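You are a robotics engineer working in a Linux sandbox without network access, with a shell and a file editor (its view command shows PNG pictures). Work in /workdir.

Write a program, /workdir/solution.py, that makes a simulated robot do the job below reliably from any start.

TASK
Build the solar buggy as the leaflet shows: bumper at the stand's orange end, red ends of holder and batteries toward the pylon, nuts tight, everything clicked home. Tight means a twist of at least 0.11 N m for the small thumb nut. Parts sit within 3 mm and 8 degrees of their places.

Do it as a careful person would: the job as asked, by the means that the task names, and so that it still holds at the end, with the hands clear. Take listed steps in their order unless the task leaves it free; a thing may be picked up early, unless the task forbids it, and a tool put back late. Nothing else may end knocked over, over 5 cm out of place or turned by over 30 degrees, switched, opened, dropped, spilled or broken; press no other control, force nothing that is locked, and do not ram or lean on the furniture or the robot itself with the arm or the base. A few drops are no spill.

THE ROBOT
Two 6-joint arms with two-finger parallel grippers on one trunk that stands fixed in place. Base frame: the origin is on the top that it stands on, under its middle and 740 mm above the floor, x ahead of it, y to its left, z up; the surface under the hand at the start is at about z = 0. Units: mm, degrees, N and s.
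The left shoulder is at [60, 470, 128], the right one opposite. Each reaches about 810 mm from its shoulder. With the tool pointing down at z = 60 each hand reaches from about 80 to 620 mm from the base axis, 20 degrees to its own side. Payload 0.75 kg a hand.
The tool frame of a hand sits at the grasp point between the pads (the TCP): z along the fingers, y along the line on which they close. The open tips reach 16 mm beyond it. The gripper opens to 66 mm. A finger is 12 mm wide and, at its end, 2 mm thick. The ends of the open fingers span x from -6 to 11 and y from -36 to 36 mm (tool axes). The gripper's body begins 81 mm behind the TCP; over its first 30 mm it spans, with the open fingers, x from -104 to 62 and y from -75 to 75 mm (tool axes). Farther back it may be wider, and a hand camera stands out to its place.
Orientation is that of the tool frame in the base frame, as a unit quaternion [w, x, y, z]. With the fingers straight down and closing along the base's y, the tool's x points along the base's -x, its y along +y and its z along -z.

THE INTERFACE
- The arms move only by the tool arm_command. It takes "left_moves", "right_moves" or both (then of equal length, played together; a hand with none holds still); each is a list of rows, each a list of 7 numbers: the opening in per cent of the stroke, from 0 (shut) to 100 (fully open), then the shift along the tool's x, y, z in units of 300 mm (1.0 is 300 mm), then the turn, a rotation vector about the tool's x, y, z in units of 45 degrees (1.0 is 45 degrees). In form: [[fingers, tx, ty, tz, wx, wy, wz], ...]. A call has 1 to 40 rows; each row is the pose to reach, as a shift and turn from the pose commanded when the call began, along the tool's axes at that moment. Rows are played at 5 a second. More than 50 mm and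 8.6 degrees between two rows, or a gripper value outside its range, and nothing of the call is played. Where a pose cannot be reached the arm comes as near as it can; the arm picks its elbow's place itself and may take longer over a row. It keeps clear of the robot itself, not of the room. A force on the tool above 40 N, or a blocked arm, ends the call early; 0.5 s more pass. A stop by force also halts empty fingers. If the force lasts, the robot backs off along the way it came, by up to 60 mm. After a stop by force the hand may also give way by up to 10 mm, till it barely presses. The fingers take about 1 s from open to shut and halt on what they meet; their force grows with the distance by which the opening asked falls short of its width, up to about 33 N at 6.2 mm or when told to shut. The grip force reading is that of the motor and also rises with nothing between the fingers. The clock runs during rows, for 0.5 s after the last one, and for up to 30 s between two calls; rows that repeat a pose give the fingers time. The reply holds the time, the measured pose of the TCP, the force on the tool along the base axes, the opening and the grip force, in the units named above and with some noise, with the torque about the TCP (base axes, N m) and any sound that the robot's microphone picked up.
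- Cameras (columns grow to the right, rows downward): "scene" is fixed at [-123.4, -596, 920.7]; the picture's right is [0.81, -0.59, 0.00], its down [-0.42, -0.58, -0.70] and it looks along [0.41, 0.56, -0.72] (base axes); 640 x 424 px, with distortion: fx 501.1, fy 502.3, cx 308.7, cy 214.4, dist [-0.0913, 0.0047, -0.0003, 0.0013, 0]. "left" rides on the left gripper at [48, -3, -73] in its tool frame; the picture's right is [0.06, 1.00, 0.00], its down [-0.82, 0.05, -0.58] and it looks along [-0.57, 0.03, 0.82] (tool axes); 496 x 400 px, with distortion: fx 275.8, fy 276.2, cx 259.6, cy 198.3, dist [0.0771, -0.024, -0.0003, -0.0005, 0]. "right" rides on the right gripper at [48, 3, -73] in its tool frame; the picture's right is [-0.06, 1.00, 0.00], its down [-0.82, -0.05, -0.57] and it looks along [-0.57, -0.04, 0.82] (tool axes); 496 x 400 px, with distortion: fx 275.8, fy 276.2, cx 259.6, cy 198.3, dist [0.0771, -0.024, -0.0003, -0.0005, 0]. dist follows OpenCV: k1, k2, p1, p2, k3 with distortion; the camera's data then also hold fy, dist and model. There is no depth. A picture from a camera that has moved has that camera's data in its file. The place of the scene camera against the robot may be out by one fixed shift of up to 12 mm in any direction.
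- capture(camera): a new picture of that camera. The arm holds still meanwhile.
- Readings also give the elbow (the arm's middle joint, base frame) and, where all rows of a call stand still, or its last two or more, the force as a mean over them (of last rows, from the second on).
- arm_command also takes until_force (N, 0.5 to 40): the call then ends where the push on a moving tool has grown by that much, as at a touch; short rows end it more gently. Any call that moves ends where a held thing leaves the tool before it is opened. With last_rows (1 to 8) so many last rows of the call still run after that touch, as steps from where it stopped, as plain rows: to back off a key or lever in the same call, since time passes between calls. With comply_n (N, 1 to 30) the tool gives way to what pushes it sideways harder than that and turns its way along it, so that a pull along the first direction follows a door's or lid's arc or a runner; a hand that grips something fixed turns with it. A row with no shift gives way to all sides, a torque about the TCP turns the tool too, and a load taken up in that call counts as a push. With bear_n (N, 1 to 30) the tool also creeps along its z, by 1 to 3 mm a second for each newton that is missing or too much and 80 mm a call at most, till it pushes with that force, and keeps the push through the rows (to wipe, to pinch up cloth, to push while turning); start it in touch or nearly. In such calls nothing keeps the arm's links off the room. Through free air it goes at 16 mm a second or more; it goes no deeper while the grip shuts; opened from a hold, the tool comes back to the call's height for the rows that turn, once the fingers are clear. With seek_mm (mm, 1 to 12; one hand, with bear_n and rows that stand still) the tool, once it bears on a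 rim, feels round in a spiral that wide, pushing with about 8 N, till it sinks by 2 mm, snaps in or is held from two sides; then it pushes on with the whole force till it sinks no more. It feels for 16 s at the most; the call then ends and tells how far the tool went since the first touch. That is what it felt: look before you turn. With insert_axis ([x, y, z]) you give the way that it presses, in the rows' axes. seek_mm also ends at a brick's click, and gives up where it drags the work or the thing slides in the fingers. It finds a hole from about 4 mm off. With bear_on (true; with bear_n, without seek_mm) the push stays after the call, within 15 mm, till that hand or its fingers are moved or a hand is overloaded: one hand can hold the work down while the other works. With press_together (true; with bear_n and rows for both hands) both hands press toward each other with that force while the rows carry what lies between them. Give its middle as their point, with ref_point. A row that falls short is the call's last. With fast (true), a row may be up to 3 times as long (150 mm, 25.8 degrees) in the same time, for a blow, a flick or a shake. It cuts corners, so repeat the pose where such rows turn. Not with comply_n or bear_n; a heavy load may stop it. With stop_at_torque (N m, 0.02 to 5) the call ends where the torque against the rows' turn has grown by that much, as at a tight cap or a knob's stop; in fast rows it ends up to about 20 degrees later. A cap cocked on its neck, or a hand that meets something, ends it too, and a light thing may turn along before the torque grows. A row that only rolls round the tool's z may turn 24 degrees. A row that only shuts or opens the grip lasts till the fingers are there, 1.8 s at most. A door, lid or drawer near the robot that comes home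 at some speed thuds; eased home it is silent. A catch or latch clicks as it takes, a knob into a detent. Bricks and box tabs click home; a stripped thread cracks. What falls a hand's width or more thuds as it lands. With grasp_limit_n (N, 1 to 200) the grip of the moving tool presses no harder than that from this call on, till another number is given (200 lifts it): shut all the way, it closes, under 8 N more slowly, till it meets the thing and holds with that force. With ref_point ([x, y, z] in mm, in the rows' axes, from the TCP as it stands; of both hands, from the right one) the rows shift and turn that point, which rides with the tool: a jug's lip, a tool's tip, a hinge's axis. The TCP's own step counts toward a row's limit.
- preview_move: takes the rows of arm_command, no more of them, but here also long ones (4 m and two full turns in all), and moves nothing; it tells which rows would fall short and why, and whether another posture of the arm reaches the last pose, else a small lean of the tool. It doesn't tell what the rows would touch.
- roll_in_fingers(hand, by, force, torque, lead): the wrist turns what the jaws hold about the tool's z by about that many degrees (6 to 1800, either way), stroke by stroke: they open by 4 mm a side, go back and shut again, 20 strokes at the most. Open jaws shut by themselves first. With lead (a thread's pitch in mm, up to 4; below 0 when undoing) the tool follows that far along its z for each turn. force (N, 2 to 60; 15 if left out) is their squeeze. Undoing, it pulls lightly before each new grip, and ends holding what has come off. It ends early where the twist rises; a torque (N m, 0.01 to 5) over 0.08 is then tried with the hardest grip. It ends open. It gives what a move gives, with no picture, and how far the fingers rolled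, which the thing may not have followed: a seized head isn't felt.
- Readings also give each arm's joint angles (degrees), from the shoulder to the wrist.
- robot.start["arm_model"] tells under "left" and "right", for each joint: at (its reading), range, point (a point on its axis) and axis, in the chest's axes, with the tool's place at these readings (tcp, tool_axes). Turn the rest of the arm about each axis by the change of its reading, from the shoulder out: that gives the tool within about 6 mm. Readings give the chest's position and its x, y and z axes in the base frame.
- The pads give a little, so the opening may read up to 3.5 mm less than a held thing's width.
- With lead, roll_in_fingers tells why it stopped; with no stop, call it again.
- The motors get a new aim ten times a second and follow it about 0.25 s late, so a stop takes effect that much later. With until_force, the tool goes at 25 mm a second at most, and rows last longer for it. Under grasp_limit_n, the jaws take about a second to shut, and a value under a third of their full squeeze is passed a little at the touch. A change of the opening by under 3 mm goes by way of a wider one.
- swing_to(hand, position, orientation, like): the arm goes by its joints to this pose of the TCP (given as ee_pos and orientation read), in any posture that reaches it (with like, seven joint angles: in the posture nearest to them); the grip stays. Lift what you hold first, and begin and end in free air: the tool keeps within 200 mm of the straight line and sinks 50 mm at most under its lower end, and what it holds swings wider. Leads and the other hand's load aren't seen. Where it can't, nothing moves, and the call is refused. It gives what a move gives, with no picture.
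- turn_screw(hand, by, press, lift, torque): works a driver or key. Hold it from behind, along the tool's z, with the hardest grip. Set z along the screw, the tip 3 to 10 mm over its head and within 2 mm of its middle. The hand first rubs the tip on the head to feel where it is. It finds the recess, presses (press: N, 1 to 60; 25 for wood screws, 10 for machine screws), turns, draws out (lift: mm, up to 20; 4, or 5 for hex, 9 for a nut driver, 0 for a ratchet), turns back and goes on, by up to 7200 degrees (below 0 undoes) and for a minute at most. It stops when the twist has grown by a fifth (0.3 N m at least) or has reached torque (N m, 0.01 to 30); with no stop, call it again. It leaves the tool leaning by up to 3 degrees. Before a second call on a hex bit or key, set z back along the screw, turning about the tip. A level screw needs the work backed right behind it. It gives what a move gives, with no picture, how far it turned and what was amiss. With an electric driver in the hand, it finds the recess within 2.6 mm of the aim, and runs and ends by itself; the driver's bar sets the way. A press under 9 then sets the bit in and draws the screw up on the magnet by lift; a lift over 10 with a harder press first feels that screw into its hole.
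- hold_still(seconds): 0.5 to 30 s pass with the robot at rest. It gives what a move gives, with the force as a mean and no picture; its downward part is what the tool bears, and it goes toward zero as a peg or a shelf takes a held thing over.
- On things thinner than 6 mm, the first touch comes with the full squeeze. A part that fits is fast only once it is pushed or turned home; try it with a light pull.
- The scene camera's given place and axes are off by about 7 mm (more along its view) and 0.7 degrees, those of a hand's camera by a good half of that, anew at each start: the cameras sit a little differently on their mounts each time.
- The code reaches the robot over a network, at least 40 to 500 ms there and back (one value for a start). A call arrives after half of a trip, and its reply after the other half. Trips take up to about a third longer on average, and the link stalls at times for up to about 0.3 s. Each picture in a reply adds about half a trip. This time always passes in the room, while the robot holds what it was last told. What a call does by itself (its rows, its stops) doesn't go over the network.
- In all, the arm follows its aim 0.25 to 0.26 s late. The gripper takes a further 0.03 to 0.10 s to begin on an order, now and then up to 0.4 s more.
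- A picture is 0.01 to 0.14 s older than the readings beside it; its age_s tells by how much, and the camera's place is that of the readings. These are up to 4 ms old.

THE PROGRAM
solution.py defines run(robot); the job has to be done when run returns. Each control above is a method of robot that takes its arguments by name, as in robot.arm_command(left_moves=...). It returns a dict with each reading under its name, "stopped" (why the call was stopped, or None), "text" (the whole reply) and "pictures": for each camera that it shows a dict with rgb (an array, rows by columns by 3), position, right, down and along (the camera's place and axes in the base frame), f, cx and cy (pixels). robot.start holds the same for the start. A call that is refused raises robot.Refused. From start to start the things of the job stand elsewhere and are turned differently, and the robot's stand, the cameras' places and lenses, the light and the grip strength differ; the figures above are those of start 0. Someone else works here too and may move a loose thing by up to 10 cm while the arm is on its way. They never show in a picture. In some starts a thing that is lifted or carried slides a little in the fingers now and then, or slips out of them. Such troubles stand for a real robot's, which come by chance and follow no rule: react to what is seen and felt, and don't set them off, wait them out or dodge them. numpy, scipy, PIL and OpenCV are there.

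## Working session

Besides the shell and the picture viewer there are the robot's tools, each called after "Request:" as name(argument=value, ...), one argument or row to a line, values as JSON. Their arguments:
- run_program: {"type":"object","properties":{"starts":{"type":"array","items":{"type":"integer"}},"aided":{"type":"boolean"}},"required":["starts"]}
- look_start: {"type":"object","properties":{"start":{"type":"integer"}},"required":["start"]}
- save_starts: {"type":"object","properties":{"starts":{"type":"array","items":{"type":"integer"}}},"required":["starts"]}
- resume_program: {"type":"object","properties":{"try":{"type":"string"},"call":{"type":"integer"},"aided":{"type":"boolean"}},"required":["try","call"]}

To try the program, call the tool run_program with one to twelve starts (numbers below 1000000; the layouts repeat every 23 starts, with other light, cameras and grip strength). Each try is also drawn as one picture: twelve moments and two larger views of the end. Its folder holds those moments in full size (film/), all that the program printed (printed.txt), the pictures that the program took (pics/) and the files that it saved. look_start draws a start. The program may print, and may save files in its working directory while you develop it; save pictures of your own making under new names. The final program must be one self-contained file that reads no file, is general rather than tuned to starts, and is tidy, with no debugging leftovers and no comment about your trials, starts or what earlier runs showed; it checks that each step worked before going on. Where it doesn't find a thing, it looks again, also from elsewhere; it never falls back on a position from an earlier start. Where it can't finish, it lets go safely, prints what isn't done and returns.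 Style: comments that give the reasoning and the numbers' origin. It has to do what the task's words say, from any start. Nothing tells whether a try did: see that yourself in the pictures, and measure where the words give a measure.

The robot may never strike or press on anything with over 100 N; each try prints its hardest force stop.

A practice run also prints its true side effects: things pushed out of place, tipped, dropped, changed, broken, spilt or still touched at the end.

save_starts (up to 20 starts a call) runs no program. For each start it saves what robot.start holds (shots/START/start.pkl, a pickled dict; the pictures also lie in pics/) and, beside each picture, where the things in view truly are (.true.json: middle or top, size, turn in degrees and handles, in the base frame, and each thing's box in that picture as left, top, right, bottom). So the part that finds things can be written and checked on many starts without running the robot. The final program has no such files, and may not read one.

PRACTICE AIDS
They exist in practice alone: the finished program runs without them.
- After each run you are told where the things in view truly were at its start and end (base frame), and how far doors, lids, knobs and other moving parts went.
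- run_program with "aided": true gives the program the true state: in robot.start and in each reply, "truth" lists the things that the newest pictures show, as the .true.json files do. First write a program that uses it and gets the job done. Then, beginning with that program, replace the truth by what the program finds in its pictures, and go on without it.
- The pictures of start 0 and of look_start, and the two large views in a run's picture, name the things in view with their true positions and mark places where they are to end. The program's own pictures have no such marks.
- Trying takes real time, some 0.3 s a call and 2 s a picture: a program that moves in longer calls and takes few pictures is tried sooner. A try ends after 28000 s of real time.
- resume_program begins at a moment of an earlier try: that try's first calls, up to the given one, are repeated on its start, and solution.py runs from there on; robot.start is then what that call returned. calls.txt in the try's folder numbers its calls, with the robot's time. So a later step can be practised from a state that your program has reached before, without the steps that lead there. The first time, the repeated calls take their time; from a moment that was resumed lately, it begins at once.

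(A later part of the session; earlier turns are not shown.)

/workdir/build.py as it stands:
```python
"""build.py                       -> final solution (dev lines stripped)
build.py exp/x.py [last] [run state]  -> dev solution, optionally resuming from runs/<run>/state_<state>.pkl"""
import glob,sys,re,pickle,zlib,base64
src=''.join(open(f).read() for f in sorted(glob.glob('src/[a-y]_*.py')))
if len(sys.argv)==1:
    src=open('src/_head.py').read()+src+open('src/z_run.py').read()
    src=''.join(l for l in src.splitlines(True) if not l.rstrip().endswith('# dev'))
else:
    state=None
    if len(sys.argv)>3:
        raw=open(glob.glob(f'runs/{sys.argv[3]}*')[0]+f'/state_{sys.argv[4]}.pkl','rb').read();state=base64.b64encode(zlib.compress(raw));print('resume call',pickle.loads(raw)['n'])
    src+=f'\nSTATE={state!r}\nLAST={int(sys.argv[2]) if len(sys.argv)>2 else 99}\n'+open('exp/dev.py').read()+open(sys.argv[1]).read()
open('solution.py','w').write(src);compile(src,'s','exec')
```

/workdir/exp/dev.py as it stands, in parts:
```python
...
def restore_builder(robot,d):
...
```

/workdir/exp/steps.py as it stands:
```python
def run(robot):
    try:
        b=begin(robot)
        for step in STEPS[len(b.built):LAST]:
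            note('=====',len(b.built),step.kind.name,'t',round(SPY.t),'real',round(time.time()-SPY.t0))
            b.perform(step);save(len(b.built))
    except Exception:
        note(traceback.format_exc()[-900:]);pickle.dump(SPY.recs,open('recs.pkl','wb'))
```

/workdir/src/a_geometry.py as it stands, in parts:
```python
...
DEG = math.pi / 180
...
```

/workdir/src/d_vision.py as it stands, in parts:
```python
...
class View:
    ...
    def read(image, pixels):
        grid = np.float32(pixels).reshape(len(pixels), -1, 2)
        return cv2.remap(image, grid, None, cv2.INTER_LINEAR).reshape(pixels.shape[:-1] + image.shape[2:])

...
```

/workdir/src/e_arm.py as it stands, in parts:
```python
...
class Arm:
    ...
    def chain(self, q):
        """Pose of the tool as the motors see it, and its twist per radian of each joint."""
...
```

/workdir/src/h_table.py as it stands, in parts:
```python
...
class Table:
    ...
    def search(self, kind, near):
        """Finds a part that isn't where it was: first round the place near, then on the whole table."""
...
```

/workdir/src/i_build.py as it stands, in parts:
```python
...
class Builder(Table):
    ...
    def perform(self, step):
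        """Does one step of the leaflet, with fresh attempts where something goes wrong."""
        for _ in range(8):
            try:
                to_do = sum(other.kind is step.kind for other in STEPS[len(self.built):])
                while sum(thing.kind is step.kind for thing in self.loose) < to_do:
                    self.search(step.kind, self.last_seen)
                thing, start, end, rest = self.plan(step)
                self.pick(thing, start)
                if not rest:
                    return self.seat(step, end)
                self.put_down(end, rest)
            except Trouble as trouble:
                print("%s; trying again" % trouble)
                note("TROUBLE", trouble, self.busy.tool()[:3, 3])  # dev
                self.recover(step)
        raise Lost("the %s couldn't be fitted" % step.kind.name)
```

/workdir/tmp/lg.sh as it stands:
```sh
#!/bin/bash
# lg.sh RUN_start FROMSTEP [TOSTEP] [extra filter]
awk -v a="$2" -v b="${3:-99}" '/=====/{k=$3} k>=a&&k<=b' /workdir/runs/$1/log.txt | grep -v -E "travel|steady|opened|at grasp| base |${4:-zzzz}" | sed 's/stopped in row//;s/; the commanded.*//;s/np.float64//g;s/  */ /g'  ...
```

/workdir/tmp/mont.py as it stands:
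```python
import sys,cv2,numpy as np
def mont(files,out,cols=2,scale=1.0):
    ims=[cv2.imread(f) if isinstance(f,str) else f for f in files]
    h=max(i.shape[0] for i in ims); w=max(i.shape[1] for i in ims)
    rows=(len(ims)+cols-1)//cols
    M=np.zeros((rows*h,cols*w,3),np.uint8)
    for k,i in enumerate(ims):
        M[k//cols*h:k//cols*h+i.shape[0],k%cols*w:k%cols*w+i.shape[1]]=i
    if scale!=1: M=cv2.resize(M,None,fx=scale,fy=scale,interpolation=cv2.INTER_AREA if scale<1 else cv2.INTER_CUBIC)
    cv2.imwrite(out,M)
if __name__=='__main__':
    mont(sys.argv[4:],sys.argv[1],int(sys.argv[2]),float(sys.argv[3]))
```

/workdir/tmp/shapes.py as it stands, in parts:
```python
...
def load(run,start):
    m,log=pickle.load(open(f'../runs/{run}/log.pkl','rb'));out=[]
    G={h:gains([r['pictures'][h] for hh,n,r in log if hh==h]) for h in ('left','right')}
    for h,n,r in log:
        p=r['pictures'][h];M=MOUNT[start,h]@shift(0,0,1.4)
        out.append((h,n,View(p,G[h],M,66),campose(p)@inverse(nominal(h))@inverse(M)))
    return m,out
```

View /workdir/tmp/m.png

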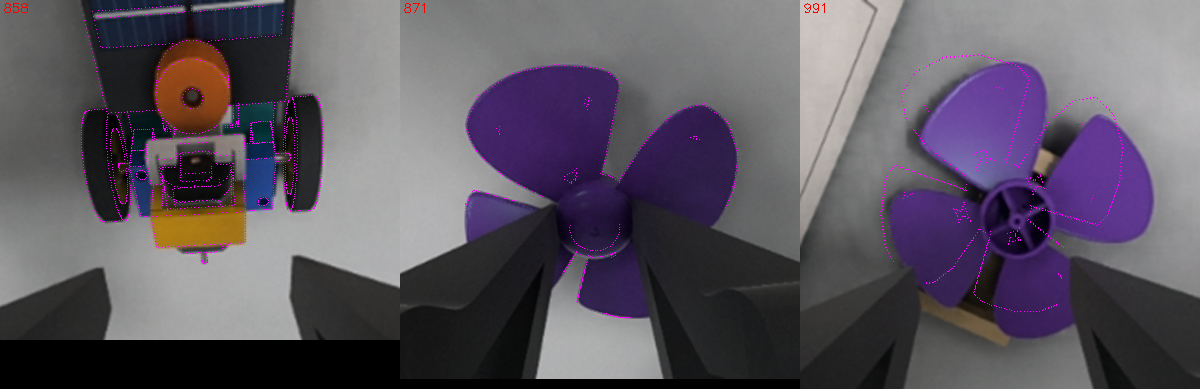

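```bash
cd /workdir; cat > tmp/ev.py <<'EOF'
import re,sys,glob
import numpy as np
for run in sys.argv[1:]:
  for d in sorted(glob.glob(f'/workdir/runs/{run}*')):
    T={};P={}
    for blk in open(d+'/raw.txt').read().split('\n#'):
        try:n=int(blk.lstrip('#').split()[0])
        except: continue
        m=re.search(r'time_s: ([\d.]+)',blk);hand='left' if 'left_moves' in blk else 'right'
        p=re.search(hand+r'_ee_pos: (\[.*?\])',blk)
        if m and p:T[n]=float(m.group(1));P[n]=np.array(eval(p.group(1)))
    at=lambda n:max(k for k in T if k<=n)
    carries=0;out=[]
    for l in open(d+'/log.txt'):
        w=l.split()
        if len(w)<2 or not w[0].isdigit(): continue
        n=int(w[0])
        if w[1]=='plan':kind=w[2]
        if w[1]=='shut':n0=n;carries+=1
        if 'left the tool' in l and w[1]=='!' or 'has left the fingers' in l:
            out.append(f"  DROP {kind} #{carries} call+{n-n0} t+{T[at(n)]-T[at(n0)]:.1f} dz {(P[at(n)]-P[at(n0)])[2]:.0f} dxy {np.linalg.norm((P[at(n)]-P[at(n0)])[:2]):.0f} {'thud' if 'thud' in l else ''}")
        if w[1]=='SLID' or w[1]=='in' and w[2]=='hand':
            v=[np.array(x.split(),float) for x in re.findall(r'\[(.*?)\]',l)]
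            if np.linalg.norm(v[1])>1.6: out.append(f"  slid {kind} #{carries} call+{n-n0} t+{T[at(n)]-T[at(n0)]:.1f} {v[1].round(1)} {v[2].round(0)}")
    print(d.split('/')[-1],'carries',carries);print('\n'.join(out))
EOF
python3 tmp/ev.py 017 018 019 020 021 022 025
```

```text
Traceback (most recent call last):
  File "/workdir/tmp/ev.py", line 24, in <module>
    if np.linalg.norm(v[1])>1.6: out.append(f"  slid {kind} #{carries} call+{n-n0} t+{T[at(n)]-T[at(n0)]:.1f} {v[1].round(1)} {v[2].round(0)}")
                                                                                                                               ~^^^
IndexError: list index out of range
```

```bash
cd /workdir; sed -i 's/if np.linalg.norm(v\[1\])>1.6: out.append(\(.*\)v\[1\]\(.*\)v\[2\]/if np.linalg.norm(v[-2])>1.6: out.append(\1v[-2]\2v[-1]/' tmp/ev.py; python3 tmp/ev.py 017 018 019 020 021 022 025
```

```text
017_start0 carries 11
  DROP chassis #1 call+3 t+6.1 dz 47 dxy 191 
  slid switch #10 call+10 t+24.4 [ 2.8 -0.2 -0.8] [ 1. 14.  1.]
  slid switch #10 call+16 t+41.0 [-1.9 -0.4  1.4] [ 1. -3. -0.]
  slid switch #10 call+24 t+74.4 [ 1.4  0.4 -1.9] [-2.  2. -1.]
  slid switch #10 call+27 t+81.5 [-0.7 -0.8  1.3] [3. 2. 2.]
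  slid switch #10 call+63 t+202.4 [-2.6  0.1 -0.1] [ -0. -14.  -0.]
  slid switch #11 call+20 t+62.6 [-1.4 -0.5  0.8] [ 2. -4.  1.]
  slid switch #11 call+26 t+79.0 [ 1.5  0.6 -0.6] [-3.  6. -1.]
  slid switch #11 call+46 t+144.7 [ 1.8  0.4 -1.6] [-2.  3. -1.]
  slid switch #11 call+52 t+161.4 [-1.9 -0.8  1. ] [ 3. -5.  1.]
018_start0 carries 10
  slid switch #1 call+6 t+14.5 [-0.2 -0.   1.9] [-0.  1.  0.]
  slid switch #2 call+32 t+108.3 [ 0.2 -0.1  5.8] [ 2. -0.  0.]
  slid battery #6 call+6 t+10.4 [ 0.7 -0.   2.1] [0. 1. 0.]
  DROP panel #10 call+3 t+5.7 dz 90 dxy 4 
019_start16 carries 16
  slid holder #10 call+2 t+2.4 [ 2.   0.1 -0.6] [-0. -0. -2.]
  slid battery #11 call+2 t+2.3 [ 2.2 -0.1 -2.4] [ 0. -2. -0.]
  slid battery #13 call+2 t+2.2 [ 2.6  0.2 -2.7] [-0. -0.  1.]
019_start18 carries 17
  slid bumper #7 call+4 t+5.6 [-0.4  0.1  1.9] [ 0. -1. -0.]
  slid battery #12 call+2 t+2.3 [ 2.5  0.2 -2.5] [-0. -1.  0.]
  slid battery #13 call+2 t+2.3 [-1.2 -0.4  2.6] [-0. -0. -0.]
  slid panel #17 call+6 t+12.2 [ 0.1 -0.   6.8] [ 0. -1.  0.]
  DROP panel #17 call+9 t+17.6 dz 68 dxy 268 
019_start19 carries 6

019_start3 carries 19
  slid keeper #5 call+6 t+8.5 [0.3 0.  2.3] [-0.  1.  0.]
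  slid bumper #7 call+4 t+5.7 [-0.1  0.   3.3] [0. 0. 0.]
  slid battery #11 call+2 t+2.2 [ 2.1 -0.  -3.1] [-0. -1. -0.]
  slid battery #12 call+2 t+2.2 [ 1.5  0.1 -2.2] [-0. -2. -0.]
  slid panel #17 call+50 t+120.9 [0.1 0.  4.5] [0. 0. 0.]
019_start6 carries 17
  slid keeper #6 call+6 t+10.0 [ 0.2 -0.1  2.6] [ 0. -0. -0.]
  DROP holder #9 call+1 t+2.4 dz 40 dxy 1 
  slid battery #13 call+2 t+2.2 [ 3.  -0.  -3.7] [ 0. -1.  0.]
  slid battery #14 call+2 t+2.2 [ 2.4  0.  -2.5] [ 0. -1. -1.]
019_start8 carries 19

020_start3 carries 8
  slid pylon #3 call+20 t+41.8 [0.4 0.1 3.5] [ 0. -2.  0.]
  slid pylon #3 call+24 t+64.3 [-0.4  0.1 -2.3] [ 1. -5. -0.]
  DROP propeller #7 call+1 t+1.4 dz 24 dxy 2 
  DROP propeller #8 call+25 t+56.0 dz 60 dxy 151 
021_start3 carries 5
  slid motor #4 call+35 t+96.4 [ 3.9  0.6 -1.6] [ -2. -12.   5.]
  slid motor #4 call+38 t+105.5 [-0.4 -0.5 -3.8] [ -1. -10.  -3.]
  slid motor #5 call+35 t+92.6 [-1.6 -0.  -1.8] [-0. -2.  0.]
022_start3 carries 2
  slid clip #2 call+25 t+65.7 [ -0.1  -0.2 -10.1] [-1. 12.  3.]
  slid clip #2 call+43 t+121.3 [ 0.5  0.1 -3. ] [ 2.  2. -2.]
025_start3 carries 2
  DROP propeller #2 call+4 t+6.2 dz 123 dxy 47 thud
```

```bash
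cd /workdir; sed -i 's/for _ in range(8):/for _ in range(4):/' src/i_build.py; python3 build.py exp/steps.py 19
```

```text
(no output)
```

Request:
run_program(
  starts=[8,16,9,42],
  aided=true,
)

```text
start 8: the program ran to its end; ended at 1748 s after 723 calls; force stops 0; side effects: none; picture: runs/026_start8/film.png
truly, at the start (base frame, mm): buggy chassis middle [438.0, -101.0, 28.0], turned -95.0 degrees; wheel axle middle [180.0, -164.0, 22.0], turned 49.0 degrees; wheel axle middle [233.0, 47.0, 22.0], turned -27.0 degrees; panel spacer middle [332.0, -150.0, 18.0], turned 46.0 degrees; panel spacer middle [235.0, -301.0, 18.0], turned 177.0 degrees; roof panel middle [443.0, -295.0, 14.0], turned -96.0 degrees; buggy motor middle [367.0, -293.0, 8.0], turned 151.0 degrees; axle keeper middle [113.0, 111.0, 5.0], turned 5.0 degrees; axle keeper middle [78.0, -92.0, 5.0], turned 137.0 degrees; bumper middle [239.0, 145.0, 7.0], turned -157.0 degrees; twin cell holder middle [367.0, 98.0, 9.0], turned -96.0 degrees; solar battery middle [420.0, 260.0, 7.0], turned -7.0 degrees; solar battery middle [529.0, 210.0, 7.0], turned -152.0 degrees; switch block middle [210.0, -437.0, 9.0], turned -131.0 degrees; small thumb nut middle [283.0, -295.0, 7.0], turned -146.0 degrees; small thumb nut middle [300.0, -463.0, 7.0], turned -172.0 degrees
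truly, at the end (base frame, mm): buggy chassis middle [285.0, -109.0, 48.0], turned -90.0 degrees; wheel axle middle [284.0, -195.0, 31.0], turned -90.0 degrees; wheel axle middle [285.0, -13.0, 31.0], turned -90.0 degrees; panel spacer middle [284.0, -149.0, 42.0], turned -54.0 degrees; panel spacer middle [284.0, -65.0, 42.0], turned 59.0 degrees; roof panel middle [284.0, -107.0, 62.0], turned 90.0 degrees; buggy motor middle [367.0, -293.0, 8.0], turned 151.0 degrees; axle keeper middle [285.0, -13.0, 43.0], turned -89.0 degrees; axle keeper middle [285.0, -195.0, 43.0], turned 90.0 degrees; bumper middle [285.0, -217.0, 31.0], turned -90.0 degrees; twin cell holder middle [285.0, -107.0, 33.0], turned -90.0 degrees; solar battery middle [270.0, -108.0, 35.0], turned -90.0 degrees; switch block middle [285.0, -170.0, 33.0], turned -90.0 degrees; small thumb nut middle [285.0, -149.0, 70.0], turned 175.0 degrees; small thumb nut middle [285.0, -65.0, 70.0], turned -14.0 degrees; motor pylon middle [368.0, -101.0, 13.0], turned -148.0 degrees
the pylon has left the fingers; trying again

start 16: the program ran to its end; ended at 1044 s after 452 calls; force stops 1, the hardest at 44 N; side effects: none; picture: runs/026_start16/film.png
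truly, at the start (base frame, mm): buggy chassis middle [420.0, -56.0, 28.0], turned -97.0 degrees; wheel axle middle [559.0, 309.0, 22.0], turned -152.0 degrees; wheel axle middle [107.0, 171.0, 22.0], turned 156.0 degrees; panel spacer middle [81.0, -138.0, 18.0], turned 93.0 degrees; panel spacer middle [176.0, -67.0, 18.0], turned 121.0 degrees; roof panel middle [435.0, -238.0, 14.0], turned -90.0 degrees; buggy motor middle [225.0, -200.0, 8.0], turned -140.0 degrees; axle keeper middle [255.0, 117.0, 5.0], turned 71.0 degrees; axle keeper middle [335.0, 103.0, 5.0], turned -8.0 degrees; bumper middle [235.0, 238.0, 7.0], turned -142.0 degrees; twin cell holder middle [426.0, 130.0, 9.0], turned 7.0 degrees; solar battery middle [430.0, 322.0, 7.0], turned 163.0 degrees; solar battery middle [212.0, 4.0, 7.0], turned -128.0 degrees; switch block middle [347.0, -162.0, 9.0], turned 90.0 degrees; small thumb nut middle [197.0, -251.0, 7.0], turned 58.0 degrees; motor pylon middle [332.0, -258.0, 34.0], turned 147.0 degrees
truly, at the end (base frame, mm): buggy chassis middle [132.0, 29.0, 47.0], turned 123.0 degrees; wheel axle middle [185.0, -52.0, 47.0], turned -57.0 degrees; wheel axle middle [87.0, 99.0, 22.0], turned -58.0 degrees; panel spacer middle [81.0, -138.0, 18.0], turned 93.0 degrees; roof panel middle [435.0, -238.0, 14.0], turned -90.0 degrees; buggy motor middle [225.0, -200.0, 8.0], turned -140.0 degrees; axle keeper middle [183.0, -51.0, 59.0], turned 123.0 degrees; axle keeper middle [81.0, 111.0, 28.0], turned 152.0 degrees; bumper middle [76.0, 116.0, 12.0], turned 123.0 degrees; twin cell holder middle [134.0, 25.0, 33.0], turned 123.0 degrees; solar battery middle [147.0, 34.0, 35.0], turned 121.0 degrees; solar battery middle [121.0, 17.0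, 34.0], turned 124.0 degrees; switch block middle [101.0, 77.0, 22.0], turned -57.0 degrees; small thumb nut middle [197.0, -251.0, 7.0], turned 58.0 degrees; small thumb nut middle [300.0, -323.0, 7.0], turned 67.0 degrees; motor pylon middle [332.0, -258.0, 34.0], turned 147.0 degrees
the buggy can't be made out; trying again
the battery isn't where it was; trying again
the battery isn't where it was; trying again

start 9: the program ran to its end; ended at 1549 s after 717 calls; force stops 0; side effects: buggy nut1 is still touched; picture: runs/026_start9/film.png
truly, at the start (base frame, mm): buggy chassis middle [455.0, -10.0, 28.0], turned -90.0 degrees; wheel axle middle [175.0, 138.0, 22.0], turned -105.0 degrees; wheel axle middle [503.0, 166.0, 22.0], turned 173.0 degrees; panel spacer middle [527.0, -308.0, 18.0], turned -2.0 degrees; panel spacer middle [263.0, 145.0, 18.0], turned 54.0 degrees; roof panel middle [500.0, -220.0, 14.0], turned -89.0 degrees; buggy motor middle [411.0, -290.0, 8.0], turned 175.0 degrees; axle keeper middle [232.0, -75.0, 5.0], turned 109.0 degrees; axle keeper middle [391.0, 328.0, 5.0], turned 90.0 degrees; bumper middle [336.0, 263.0, 7.0], turned -24.0 degrees; twin cell holder middle [423.0, 175.0, 9.0], turned 111.0 degrees; solar battery middle [392.0, 89.0, 7.0], turned -50.0 degrees; solar battery middle [561.0, 360.0, 7.0], turned 114.0 degrees; switch block middle [177.0, -204.0, 9.0], turned 19.0 degrees; small thumb nut middle [226.0, -127.0, 7.0], turned -153.0 degrees; small thumb nut middle [273.0, -160.0, 7.0], turned -153.0 degrees
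truly, at the end (base frame, mm): buggy chassis middle [335.0, -11.0, 48.0], turned -90.0 degrees; wheel axle middle [334.0, -97.0, 31.0], turned 90.0 degrees; wheel axle middle [334.0, 86.0, 31.0], turned -90.0 degrees; panel spacer middle [335.0, -51.0, 42.0], turned 128.0 degrees; roof panel middle [334.0, -9.0, 62.0], turned -90.0 degrees; axle keeper middle [335.0, -97.0, 43.0], turned 90.0 degrees; axle keeper middle [335.0, 85.0, 43.0], turned 90.0 degrees; bumper middle [335.0, -119.0, 31.0], turned -90.0 degrees; twin cell holder middle [335.0, -9.0, 33.0], turned -91.0 degrees; solar battery middle [319.0, -8.0, 34.0], turned -90.0 degrees; switch block middle [335.0, -72.0, 33.0], turned 90.0 degrees; small thumb nut middle [335.0, -51.0, 70.0], turned -10.0 degrees; small thumb nut middle [335.0, 33.0, 75.0], turned -1.0 degrees; motor pylon middle [351.0, -243.0, 34.0], turned -82.0 degrees; saddle clip middle [338.0, -290.0, 10.0], turned -87.0 degrees; pusher propeller middle [297.0, -432.0, 7.0], turned -132.0 degrees

start 42: the program ran to its end; ended at 434 s after 184 calls; force stops 0; side effects: none; picture: runs/026_start42/film.png
truly, at the start (base frame, mm): buggy chassis middle [455.0, 40.0, 28.0], turned -90.0 degrees; wheel axle middle [209.0, 14.0, 22.0], turned 171.0 degrees; wheel axle middle [260.0, 281.0, 22.0], turned 121.0 degrees; panel spacer middle [392.0, 89.0, 18.0], turned 138.0 degrees; panel spacer middle [311.0, -273.0, 18.0], turned 55.0 degrees; roof panel middle [483.0, -144.0, 14.0], turned -88.0 degrees; buggy motor middle [442.0, -239.0, 8.0], turned 153.0 degrees; axle keeper middle [391.0, 279.0, 5.0], turned 12.0 degrees; axle keeper middle [214.0, 115.0, 5.0], turned 76.0 degrees; bumper middle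 [267.0, 390.0, 7.0], turned 147.0 degrees; twin cell holder middle [482.0, 210.0, 9.0], turned -106.0 degrees; solar battery middle [409.0, 199.0, 7.0], turned -174.0 degrees; solar battery middle [519.0, 416.0, 7.0], turned 17.0 degrees; switch block middle [384.0, -195.0, 9.0], turned 57.0 degrees; small thumb nut middle [221.0, -91.0, 7.0], turned -60.0 degrees; small thumb nut middle [150.0, -270.0, 7.0], turned 125.0 degrees
truly, at the end (base frame, mm): buggy chassis middle [335.0, 40.0, 48.0], turned -90.0 degrees; wheel axle middle [336.0, -47.0, 31.0], turned -90.0 degrees; wheel axle middle [335.0, 136.0, 31.0], turned -90.0 degrees; panel spacer middle [392.0, 89.0, 18.0], turned 138.0 degrees; panel spacer middle [311.0, -273.0, 18.0], turned 55.0 degrees; roof panel middle [483.0, -144.0, 14.0], turned -88.0 degrees; buggy motor middle [442.0, -239.0, 8.0], turned 153.0 degrees; axle keeper middle [335.0, -46.0, 43.0], turned 90.0 degrees; axle keeper middle [236.0, 40.0, 5.0], turned 112.0 degrees; bumper middle [267.0, 390.0, 7.0], turned 147.0 degrees; twin cell holder middle [482.0, 210.0, 9.0], turned -106.0 degrees; solar battery middle [409.0, 199.0, 7.0], turned -174.0 degrees; switch block middle [384.0, -195.0, 9.0], turned 57.0 degrees; small thumb nut middle [221.0, -91.0, 7.0], turned -60.0 degrees; small thumb nut middle [150.0, -270.0, 7.0], turned 125.0 degrees; motor pylon middle [409.0, -141.0, 34.0], turned -99.0 degrees
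stopped in row 8 (left hand): the held thing left the tool; the commanded pose is now the measured one; trying again
the keeper isn't where it was; trying again
```

```bash
cd /workdir; for s in 8 16 9 42; do echo "## $s"; grep -E "=====|TROUBLE|Error|Lost" runs/026_start$s/log.txt | awk '/=====/{printf "%s:%s ",$1,$4;next}{print}' | cut -c1-400; echo; done; python3 tmp/ev.py 026 | grep -v battery
```

```text
## 8
50:chassis 75:axle 98:axle 122:keeper 143:keeper 165:bumper 197:switch 237:holder 280:battery 324:battery 371:spacer 394:spacer 418:panel 448:nut 540:nut 620:pylon 668 TROUBLE the pylon has left the fingers [288.67 -39.82 111.28]
    raise Lost("the %s is nowhere to be seen" % kind.name)
<run_path>.Lost: the pylon is nowhere to be seen

## 16
50:chassis 72:axle 100:axle 125:keeper 151:keeper 184:bumper 228:switch 276:holder 302:battery 331:battery 381 TROUBLE the buggy can't be made out [283.3  -58.    64.85]
392 TROUBLE the battery isn't where it was [156.64  29.13  84.22]
451 TROUBLE the battery isn't where it was [120.6   26.3   73.53]
    raise Lost("the %s couldn't be fitted" % step.kind.name)
<run_path>.Lost: the battery couldn't be fitted

## 9
50:chassis 78:axle 102:axle 129:keeper 151:keeper 194:bumper 234:switch 256:holder 286:battery 312:battery 359:spacer 385:spacer 411:panel 442:nut 531:nut     raise Lost("a nut turns without getting tight")
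<run_path>.Lost: a nut turns without getting tight

## 42
50:chassis 61 TROUBLE stopped in row 8 (left hand): the held thing left the tool; the commanded pose is now the measured one [463.84  48.38  58.7 ]
94:axle 121:axle 146:keeper 150 TROUBLE the keeper isn't where it was [198.1  119.74  70.09]
184:keeper     raise Lost("no way to bring the %s to its place" % step.kind.name)
<run_path>.Lost: no way to bring the keeper to its place

026_start16 carries 13
  slid holder #10 call+2 t+2.3 [ 2.5  0.  -1.2] [-0. -0. -2.]
026_start42 carries 5
  DROP chassis #1 call+1 t+2.5 dz 41 dxy 2 
026_start8 carries 20
  slid pylon #20 call+6 t+10.5 [ 0.3 -0.2  3.9] [1. 0. 0.]
  DROP pylon #20 call+40 t+129.6 dz 41 dxy 312 
026_start9 carries 19
```

```bash
cd /workdir; W=150 tmp/lg.sh 026_start16 8 9 hover | head -75; echo; W=150 tmp/lg.sh 026_start9 14 15 hover | head -50
```

```text
302 ===== 8 battery t 676 real 450
302 plan battery right True 7.99 [219.34 3.19] 26 17.80 [ 0. 15.] [-3.6 0. 20. ]
313 shut 12.60 14 [-0.79 1.93 -0.63]
315 in hand [0.7 0.7 0.69 0.77 0.67] 65 [ 0.08 -0.07 -0.37] [ 0. -0.36 0.33]
325 off [-0.18 0.55 19.71] [-0.15 -0.08 -0.23]
326 in [-0.45 0.81 9.33] [0.6 1.8 2.9] 12.60 
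327 moved -1.00 [0.09 1.86 3.44] [0.8 1.1 8.5] 
328 ! snap 
328 pressed 14 [ 0.19 1.65 -1.8 ] [ 2.4 3. 16.4] 12.60 snap
331 seated 0.78 [-1.13 -0.03 -1.23] [0.02 4.35 0.38]
331 ===== 9 battery t 745 real 499
331 plan battery left False 17.84 [437.52 322.98] 26 26 [0. 0.] [-3.6 0. 18. ]
342 shut 12.90 14 [ 0.39 -2.87 0.12]
344 in hand [0.68 0.68 0.68 0.72 0.68] 62 [-0.18 0. -0.11] [-0.01 -1.31 -0.17]
350 put down [-1.18 -0.32 0.36]
352 plan battery right True 8.08 [150.23 18.79] 26 17.80 [ 0. 15.] [-3.6 0. 20. ]
360 shut 12.60 14 [ 0.85 -1.07 0. ]
362 in hand [0.67 0.68 0.68 0.72 0.66] 65 [-0.36 -0.03 0.26] [-0.01 -0.1 0.48]
370 off [-0.33 -0.37 18.17] [0.18 0.07 0.08]
371 in [-1.67 -0.27 11.49] [-1.5 -4.8 4.2] 12.60 
372 moved -1.00 [-1.48 1.58 5.21] [3.7 4.1 8.1] 
373 pressed 14 [-0.75 1.21 0.79] [ 4.1 3.6 14.1] 12.60 
374 pressed 24 [-0.89 0.89 -1.83] [ 2.6 4.3 27.3] 12.60 
375 eased [-0.31 0.35 -1.59] 
377 sought 20 [ 1.12 0.83 -1.63] [-5.9 3. 13.9] 12.90 
378 moved 0.87 [ 1.03 0.9 -1.5 ] [-9.8 -2.9 -0.5] 
379 moved 1.00 [ 1.05 0.92 -1.35] [-9.9 -3. 1.7] 
381 SLID [0.58] 91 [-0.81 -0.19 -2.46] [ 0.02 -0.07 -0.33]
381 TROUBLE the buggy can't be made out [283.3 -58. 64.85]
386 SLID [0.63 0.63 0.64 0.32] 84 [ 0.81 0.09 -0.67] [-0.01 -5.54 0.35]
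387 ! pop 
388 put down [ 10.55 7.36 -26.41]
389 ! 1 (right hand): the force on the tool passed its limit at 44 N (the readings are from after the stop)
390 plan battery right True 8.11 [152.71 31.53] 26 17.80 [ 0. 15.] [-3.6 0. 20. ]
392 TROUBLE the battery isn't where it was [156.64 29.13 84.22]
403 search battery [((0.32), [115.0, 35.0, 7.0], 0), ((0.23), [130.0, 12.0, 7.0], 0), ((0.23), [147.0, 48.0, 7.0], 0)]
448 search battery [((0.36), [117.0, 29.0, 7.0], 0), ((0.36), [132.0, 22.0, 7.0], 0), ((0.35), [161.0, 16.0, 7.0], 0)]
448 plan battery right True 9.37 [117.27 28.8 ] 26 17.80 [ 0. 15.] [-3.6 0. 20. ]
451 TROUBLE the battery isn't where it was [120.6 26.3 73.53]
452 Traceback (most recent call last):
 File "solution.py", line 2139, in run
 b.perform(step);save(len(b.built))
 ~~~~~~~~~^^^^^^
 File "solution.py", line 2079, in perform
 raise Lost("the %s couldn't be fitted" % step.kind.name)
<run_path>.Lost: the battery couldn't be fitted


531 ===== 14 nut t 1170 real 852
531 plan nut right False 11.27 [ 273.99 -160.79] 32.60 32.60 [0. 0.] [ 0. 0. 20.]
539 shut 19.80 20.60 [-0.29 1.69 -0.67]
541 in hand [0.83 0.83 0.83 0.83 0.83] 36 [-0.25 0.06 -0.12] [ 0.38 0.37 -0.01]
545 put down [-0.73 -0.63 -0.51]
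547 plan nut left True 1.45 [130.28 0.88] 32.60 32.60 [0. 0.] [ 0. 0. 20.]
555 shut 19.80 20.60 [0.89 1.04 1.82]
557 in hand [0.88 0.9 0.9 0.9 0.9 ] 37 [-0.05 0.01 0.38] [ 0.2 -1.49 0. ]
561 off [ 0.08 0.22 14.41] [-0.65 0.08 -0.08]
562 in [ 0.52 -0.51 7.59] [ 1.1 -1.2 1.9] 19.80 
563 moved 3.50 [ 0.66 -0.4 5.79] [ 0.8 -0.5 2.5] 
566 nut 4.50 0.81 [ 0.11 -0.79 5.23] [ 1.2 -0.48 0.67] [([335.0, -50.0, 70.0], -10.0), ([335.0, 34.0, 75.0], -4.0)]
573 stroke False 175.43 20.50 [0.41 0.35 1.81]
576 nut 3.80 0.83 [ 0.19 -0.43 5.33] [-0.5 1.29 4.77] [([335.0, -50.0, 70.0], -10.0), ([335.0, 34.0, 75.0], -4.0)]
581 stroke False 175.20 20.50 [-0.42 0.35 0.91]
584 nut 3.10 0.80 [ 0.23 -0.8 4.87] [0.09 1.31 3.77] [([335.0, -50.0, 70.0], -10.0), ([335.0, 34.0, 75.0], -5.0)]
592 stroke False 175.48 20.50 [1.23 0.37 1.53]
595 nut 2.40 0.78 [ 0.25 -0.71 5.13] [-0.35 0.88 4.88] [([335.0, -50.0, 70.0], -10.0), ([335.0, 34.0, 75.0], -5.0)]
601 stroke False 175.30 20.50 [ 0.31 0.22 -0.58]
604 nut 1.70 0.76 [ 0.35 -0.87 4.75] [ 0.21 0.15 -1.18] [([335.0, -50.0, 70.0], -10.0), ([335.0, 34.0, 75.0], -5.0)]
612 stroke False 175.38 20.50 [0.65 1.13 0.85]
615 nut 1.00 0.73 [ 0.43 -0.67 4.67] [0.05 2.63 3.26] [([335.0, -51.0, 70.0], -10.0), ([335.0, 33.0, 75.0], -5.0)]
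621 stroke False 175.40 20.50 [ 0.59 0.61 -0.72]
624 nut 0.30 0.68 [ 0.47 -0.82 4.38] [0.62 2.35 1.36] [([335.0, -51.0, 70.0], -10.0), ([335.0, 33.0, 75.0], -5.0)]
632 stroke False 175.20 20.50 [0.7 0.31 4.4 ]
635 nut -0.41 0.67 [ 0.54 -0.78 4.42] [-0.44 1.2 7.5 ] [([335.0, -51.0, 70.0], -10.0), ([335.0, 33.0, 75.0], -5.0)]
642 stroke False 175.20 20.50 [0.54 0.69 1.75]
645 nut -1.11 0.70 [ 0.7 -0.52 4.17] [0.03 2.16 3.64] [([335.0, -51.0, 70.0], -10.0), ([335.0, 33.0, 75.0], -5.0)]
652 stroke False 175.20 20.50 [0.24 0.02 1.15]
655 nut -1.81 0.69 [ 0.65 -0.72 4.29] [-0.25 1.38 3.82] [([335.0, -51.0, 70.0], -10.0), ([335.0, 33.0, 75.0], -5.0)]
663 stroke False 175.49 20.50 [0.47 0.56 1.08]
666 nut -2.51 0.65 [ 0.51 -0.78 4.36] [0.43 2.37 3.63] [([335.0, -51.0, 70.0], -10.0), ([335.0, 33.0, 75.0], -1.0)]
674 stroke False 175.31 20.50 [0.57 0.44 2.73]
677 nut -3.21 0.67 [ 0.62 -0.82 4.34] [-0.24 1.12 2.67] [([335.0, -50.0, 70.0], -10.0), ([335.0, 34.0, 75.0], -1.0)]
683 stroke False 175.29 20.50 [0.44 0.54 0.5 ]
686 nut -3.91 0.67 [ 0.58 -0.75 4.25] [0.49 2.34 2.74] [([335.0, -50.0, 70.0], -10.0), ([335.0, 34.0, 75.0], -1.0)]
691 stroke False 175.31 20.50 [0.67 0.42 2.46]
694 nut -4.61 0.66 [ 0.6 -0.76 4.31] [-0.06 1.19 6.22] [([335.0, -50.0, 70.0], -10.0), ([335.0, 34.0, 75.0], -1.0)]
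699 stroke False 175.38 20.50 [0.63 0.03 1.14]
702 nut -5.31 0.66 [ 0.76 -0.4 4.13] [0.17 1.85 3.32] [([335.0, -51.0, 70.0], -10.0), ([335.0, 33.0, 75.0], -1.0)]
706 stroke False 175.31 20.50 [0.32 0.16 2.17]
709 nut -6.01 0.68 [ 0.62 -0.78 4.24] [0.17 1.03 5.17] [([335.0, -51.0, 70.0], -10.0), ([335.0, 33.0, 75.0], -1.0)]
717 stroke False 175.39 20.50 [1.06 0.37 2.04]
717 Traceback (most recent call last):
 File "solution.py", line 2139, in run
 b.perform(step);save(len(b.built))
 ~~~~~~~~~^^^^^^
 File "solution.py", line 2073, in perform
 return self.seat(step, end)
 ~~~~~~~~~^^^^^^^^^^^
```

```bash
cd /workdir; python3 - <<'EOF'
import re
def show(run,ns,keys):
    for blk in open(f'runs/{run}/raw.txt').read().split('\n#'):
        n=int(blk.lstrip('#').split()[0])
        if n in ns:
            L=blk.split('\n');print(L[0][:130]);print('   ',' | '.join(l for l in L[1:] if re.search(keys,l))[:400])
show('026_start16',range(372,388),'heard|right_ee_pos|right_force|stopp|sank|felt|seek')
show('026_start9',range(563,575),'left_joint|stopp|short')
EOF
cd tmp; python3 - <<'EOF'
from core import *
st=pickle.load(open('../runs/026_start9/state_1.pkl','rb'));b=restore_builder(None,st)
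for a in b.arms: print(a.name,a._senses,a.limits/DEG,a.chain(a.q)[1][3:,5])
EOF
```

```text
372 arm_command {} [('right_moves', 9, [0.0, 0.0, -0.004, 0.035, -0.001, -0.002, -0.004])]
    right_ee_pos: [275.6, -59.7, 51.2] | right_force: [3.7, 4.1, 8.1]
373 arm_command {} [('right_moves', 8, [0.0, 0.014, -0.008, 0.04, -0.01, 0.038, 0.013])]
    right_ee_pos: [276.3, -60.0, 46.7] | right_force: [4.1, 3.6, 14.1]
374 arm_command {} [('right_moves', 8, [0.0, 0.014, -0.013, 0.056, -0.011, 0.033, 0.012])]
    right_ee_pos: [276.1, -60.4, 44.1] | right_force: [2.6, 4.3, 27.3]
375 arm_command {} [('right_moves', 3, [25.758, 0.0, 0.0, 0.0, 0.0, 0.0, 0.0])]
    right_ee_pos: [276.8, -60.9, 44.3] | right_force: [3.4, 5.1, 28.6]
376 arm_command {} [('right_moves', 3, [0.0, 0.0, 0.0, 0.0, 0.0, 0.0, 0.0])]
    right_ee_pos: [276.9, -61.0, 44.0] | right_force: [6.4, 7.3, 30.6]
377 arm_command {'bear_n': 20, 'seek_mm': 2, 'insert_axis': [0.009215381660859868, -0.243287641961233, 0.9699104082387134]} [('rig
    right_ee_pos: [278.3, -60.4, 44.8] | right_force: [-5.9, 3.0, 13.9]
378 arm_command {} [('right_moves', 7, [0.0, -0.004, 0.007, -0.035, 0.014, -0.018, -0.006])]
    right_ee_pos: [278.2, -60.3, 44.9] | right_force: [-9.8, -2.9, -0.5]
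379 arm_command {} [('right_moves', 7, [0.0, -0.0, 0.0, -0.0, -0.001, 0.001, 0.002])]
    right_ee_pos: [278.2, -60.3, 45.0] | right_force: [-9.9, -3.0, 1.7]
380 arm_command {} [('right_moves', 13, [0.0, 0.01, 0.044, -0.119, 0.049, -0.043, 0.013])]
    right_ee_pos: [279.3, -63.4, 64.1] | right_force: [-1.3, 5.8, -5.4]
382 arm_command {} [('right_moves', 8, [0.0, 0.011, 0.032, -0.115, -0.001, 0.014, -0.0])]
    right_ee_pos: [284.9, -70.0, 96.7] | right_force: [0.4, -0.5, -7.1]
383 arm_command {} [('right_moves', 4, [0.0, 0.016, 0.038, -0.142, 0.072, -0.09, -0.02])]
    right_ee_pos: [286.3, -70.7, 142.2] | right_force: [1.7, 2.0, -5.4]
384 arm_command {} [('right_moves', 23, [0.0, -0.294, 0.393, 0.287, -0.005, -0.366, 3.32])]
    right_ee_pos: [154.1, 16.5, 104.9] | right_force: [0.1, 1.8, 0.3]
385 arm_command {} [('right_moves', 6, [0.0, -0.017, -0.023, 0.172, 0.095, -0.089, 0.005])]
    right_ee_pos: [151.5, 13.0, 55.5] | right_force: [-0.5, -1.3, 1.3]
387 arm_command {} [('right_moves', 8, [0.0, -0.009, 0.006, 0.11, 0.003, 0.124, -0.013])]
    right_ee_pos: [152.9, 18.5, 40.6] | right_force: [1.0, 3.2, 22.9] | heard: pop
563 arm_command {} [('left_moves', 6, [0.0, 0.001, -0.002, 0.007, 0.001, -0.0, 0.0])]
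    left_joint angles: [56.2, 34.8, 0.0, 65.4, 3.2, 80.3, 145.5]
564 arm_command {} [('left_moves', 3, [49.394, 0.0, 0.0, 0.0, 0.0, 0.0, 0.0])]
    left_joint angles: [56.2, 34.8, 0.0, 65.6, 3.1, 79.8, 145.5]
565 arm_command {} [('left_moves', 13, [49.394, 0.0, 0.0, 0.0, 0.0, 0.0, 1.652])]
    left_joint angles: [56.2, 34.9, 0.0, 65.8, 3.1, 79.7, 174.8] | left hand out of reach, approached as far as the arm can: row 2 (row 2: joint 6 at its end (1 is at the shoulder); short by 1.0 mm and 14.0 degrees)
567 arm_command {} [('left_moves', 16, [49.394, -0.005, 0.002, 0.001, 0.045, -0.002, 1.0])]
    left_joint angles: [56.7, 34.5, 0.0, 67.3, 1.3, 78.2, 131.0]
568 arm_command {} [('left_moves', 15, [49.394, 0.008, 0.007, -0.016, -0.01, -0.024, -0.99])]
    left_joint angles: [56.9, 34.6, 0.0, 65.2, 1.2, 81.0, 175.5]
569 arm_command {} [('left_moves', 11, [49.394, 0.002, 0.003, 0.015, 0.001, -0.006, -0.008])]
    left_joint angles: [56.8, 34.8, 0.0, 65.0, 1.3, 80.9, 175.3] | left hand out of reach, approached as far as the arm can: row 7 (row 7: joint 6 at its end (1 is at the shoulder); short by 3.0 mm and 1.0 degrees)
570 arm_command {} [('left_moves', 11, [49.394, 0.0, 0.007, 0.008, 0.001, -0.004, -0.009])]
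    left_joint angles: [56.9, 35.0, 0.0, 65.2, 1.2, 80.6, 175.4]
571 arm_command {} [('left_moves', 11, [49.394, -0.0, 0.004, 0.003, 0.0, -0.003, -0.009])]
    left_joint angles: [56.8, 35.2, 0.0, 64.9, 1.7, 81.0, 175.4]
572 arm_command {'grasp_limit_n': 10} [('left_moves', 3, [0.0, 0.0, 0.0, 0.0, 0.0, 0.0, 0.0])]
    left_joint angles: [56.8, 35.3, 0.0, 64.9, 1.7, 81.0, 175.5]
573 arm_command {'stop_at_torque': 0.07} [('left_moves', 3, [0.0, 0.0, 0.0, 0.0, 0.0, 0.0, -0.792])]
    left_joint angles: [56.8, 35.3, 0.0, 64.9, 1.7, 81.0, 175.4] | left hand out of reach, approached as far as the arm can: row 1 (row 1: joint 6 at its end (1 is at the shoulder); short by 2.0 mm and 13.0 degrees)
574 arm_command {} [('left_moves', 3, [49.394, 0.0, 0.0, 0.0, 0.0, 0.0, 0.0])]
    left_joint angles: [56.8, 35.3, 0.0, 65.0, 1.7, 80.9, 175.4]
left [-1.  1.  1. -1.  1. -1.] [[-175.  175.]
 [-104.   70.]
 [   2.  178.]
 [-175.  175.]
 [-105.  126.]
 [-175.  175.]] [-0.  0. -1.]
right [1. 1. 1. 1. 1. 1.] [[-175.  175.]
 [-104.   70.]
 [   2.  178.]
 [-175.  175.]
 [-105.  126.]
 [-175.  175.]] [0. 0. 1.]
```

```bash
cd /workdir; W=150 tmp/lg.sh 026_start8 15 15 hover | head -40; W=150 tmp/lg.sh 026_start42 3 4 zzz | head -40
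```

```text
620 ===== 15 pylon t 1501 real 1090
620 plan pylon right True 1.62 [ 272.43 -352.4 ] 40 40 [0. 0.] [-3.6 0. 69. ]
628 shut 26.70 28 [ 0.67 -0.41 1.13]
630 in hand [0.58 0.58 0.58 0.51 0.34] 176 [0.25 0.13 0.36] [-0.66 0.08 0.14]
634 SLID [0.55] 165 [ 0.3 -0.19 3.88] [0.86 0.03 0. ]
641 off [-0.35 0.58 10.94] [ 0.09 0.17 -0.43]
642 in [-0.52 1.38 7.68] [ 1.2 4.1 15.8] 26.70 
643 sought 14 [-0.83 0.12 2.87] [ 4. 6.8 10.1] 26.70 
644 moved -1.00 [-0.72 -0.4 2.7 ] [ 3.4 3.7 18.9] 
645 pressed 14 [ 0.1 -4.25 0.45] [ 1.9 -1.6 30.5] 26.70 
646 pressed 24 [ 0.34 -8.46 -2.35] [ 2.6 1.7 35.7] 26.70 
647 eased [ -1.84 -10.82 -16.78] 
649 sought 20 [ 1.27 -10.85 -16.52] [ 2.7 0.5 14.8] 23.20 
650 moved -14.02 [ 1.2 -10.81 -16.37] [1.2 0.8 5.1] 
651 moved -13.87 [ 1.27 -10.8 -16.34] [ 0.8 -0.5 5.5] 
653 SLID [0.27] 138 [ 0.16 -0.47 0.76] [0.53 0.14 1.64]
657 off [ 0.01 0.11 10.72] [ 0.3 0.08 -0.16]
658 in [-0.42 0.77 3.79] [1.3 2.2 1.5] 23.20 
659 moved -1.00 [-0.37 1.01 1.85] [1.9 1.4 9.1] 
660 pressed 14 [ 0.56 -1.32 0.47] [ 0. -2.9 20.7] 23.20 
661 pressed 24 [ 2.23 -10.3 -8.01] [ -3.7 -14.8 24.1] 22.40 
662 eased [ -0.06 -9.68 -17.14] 
664 sought 20 [ 4.15 -9.69 -16.72] [-1.5 -5.9 8.4] 20.80 
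665 moved -14.22 [ 2.95 -9.06 -16.16] [-3.7 -6.9 -1.8] 
666 moved -13.66 [ 2.1 -8.48 -15.96] [-2.9 -7. -1.4] 
668 TROUBLE the pylon has left the fingers [288.67 -39.82 111.28]
677 search pylon [((0.29), [125.0, 311.0, 13.0], 2)]
723 search pylon []
723 Traceback (most recent call last):
 File "solution.py", line 2139, in run
 b.perform(step);save(len(b.built))
 ~~~~~~~~~^^^^^^
 File "solution.py", line 2069, in perform
 self.search(step.kind, self.last_seen)
 ~~~~~~~~~~~^^^^^^^^^^^^^^^^^^^^^^^^^^^
 File "solution.py", line 1754, in search
 raise Lost("the %s is nowhere to be seen" % kind.name)
<run_path>.Lost: the pylon is nowhere to be seen

146 ===== 3 keeper t 349 real 231
146 plan keeper left True 8.07 [223.79 115.25] 36 36 [20. 20.] [ 0. 8.17 16.92]
150 hover 0.05 0.00 66 [ 0.86 -3.09 1.11]
150 TROUBLE the keeper isn't where it was [198.1 119.74 70.09]
159 search keeper [((0.81), [247.0, 37.0, 5.0], 1), ((0.47), [239.0, 36.0, 12.0], 2), ((0.44), [245.0, 46.0, 12.0], 2)]
159 plan keeper left True 8.25 [401.15 280.79] 36 36 [20. 20.] [ 0. 1.41 19.39]
163 hover 0.96 0.93 80 [ 0.72 -0.29 0.92]
165 hover 0.94 0.93 109 [ 0.17 -0.01 0.84]
170 shut 23.00 24 [ 0.45 -0.53 0.47]
172 in hand [0.87 0.87 0.87 0.48 0.55] 73 [0.06 0. 0.01] [-0.35 -0.22 -0.18]
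179 off [-0.28 -0.28 9.25] [-0.2 0.07 -0.17]
180 in [ 0.75 -1.62 5.17] [ 2.2 -6. 12.8] 23.00 
181 ! snap 11 (left hand): it sank and bears again, or is held from two sides
181 sought 14 [ 0.36 -0.73 -0.65] [0.2 0.7 0.7] 23.00 snap
184 seated 0.74 [-0.07 2.12 2.17] [ 1.19 -0.8 0.67]
184 ===== 4 keeper t 434 real 276
184 Traceback (most recent call last):
 File "solution.py", line 2139, in run
 b.perform(step);save(len(b.built))
 ~~~~~~~~~^^^^^^
 File "solution.py", line 2070, in perform
 thing, start, end, rest = self.plan(step)
 ~~~~~~~~~^^^^^^
 File "solution.py", line 1846, in plan
 raise Lost("no way to bring the %s to its place" % step.kind.name)
<run_path>.Lost: no way to bring the keeper to its place
```

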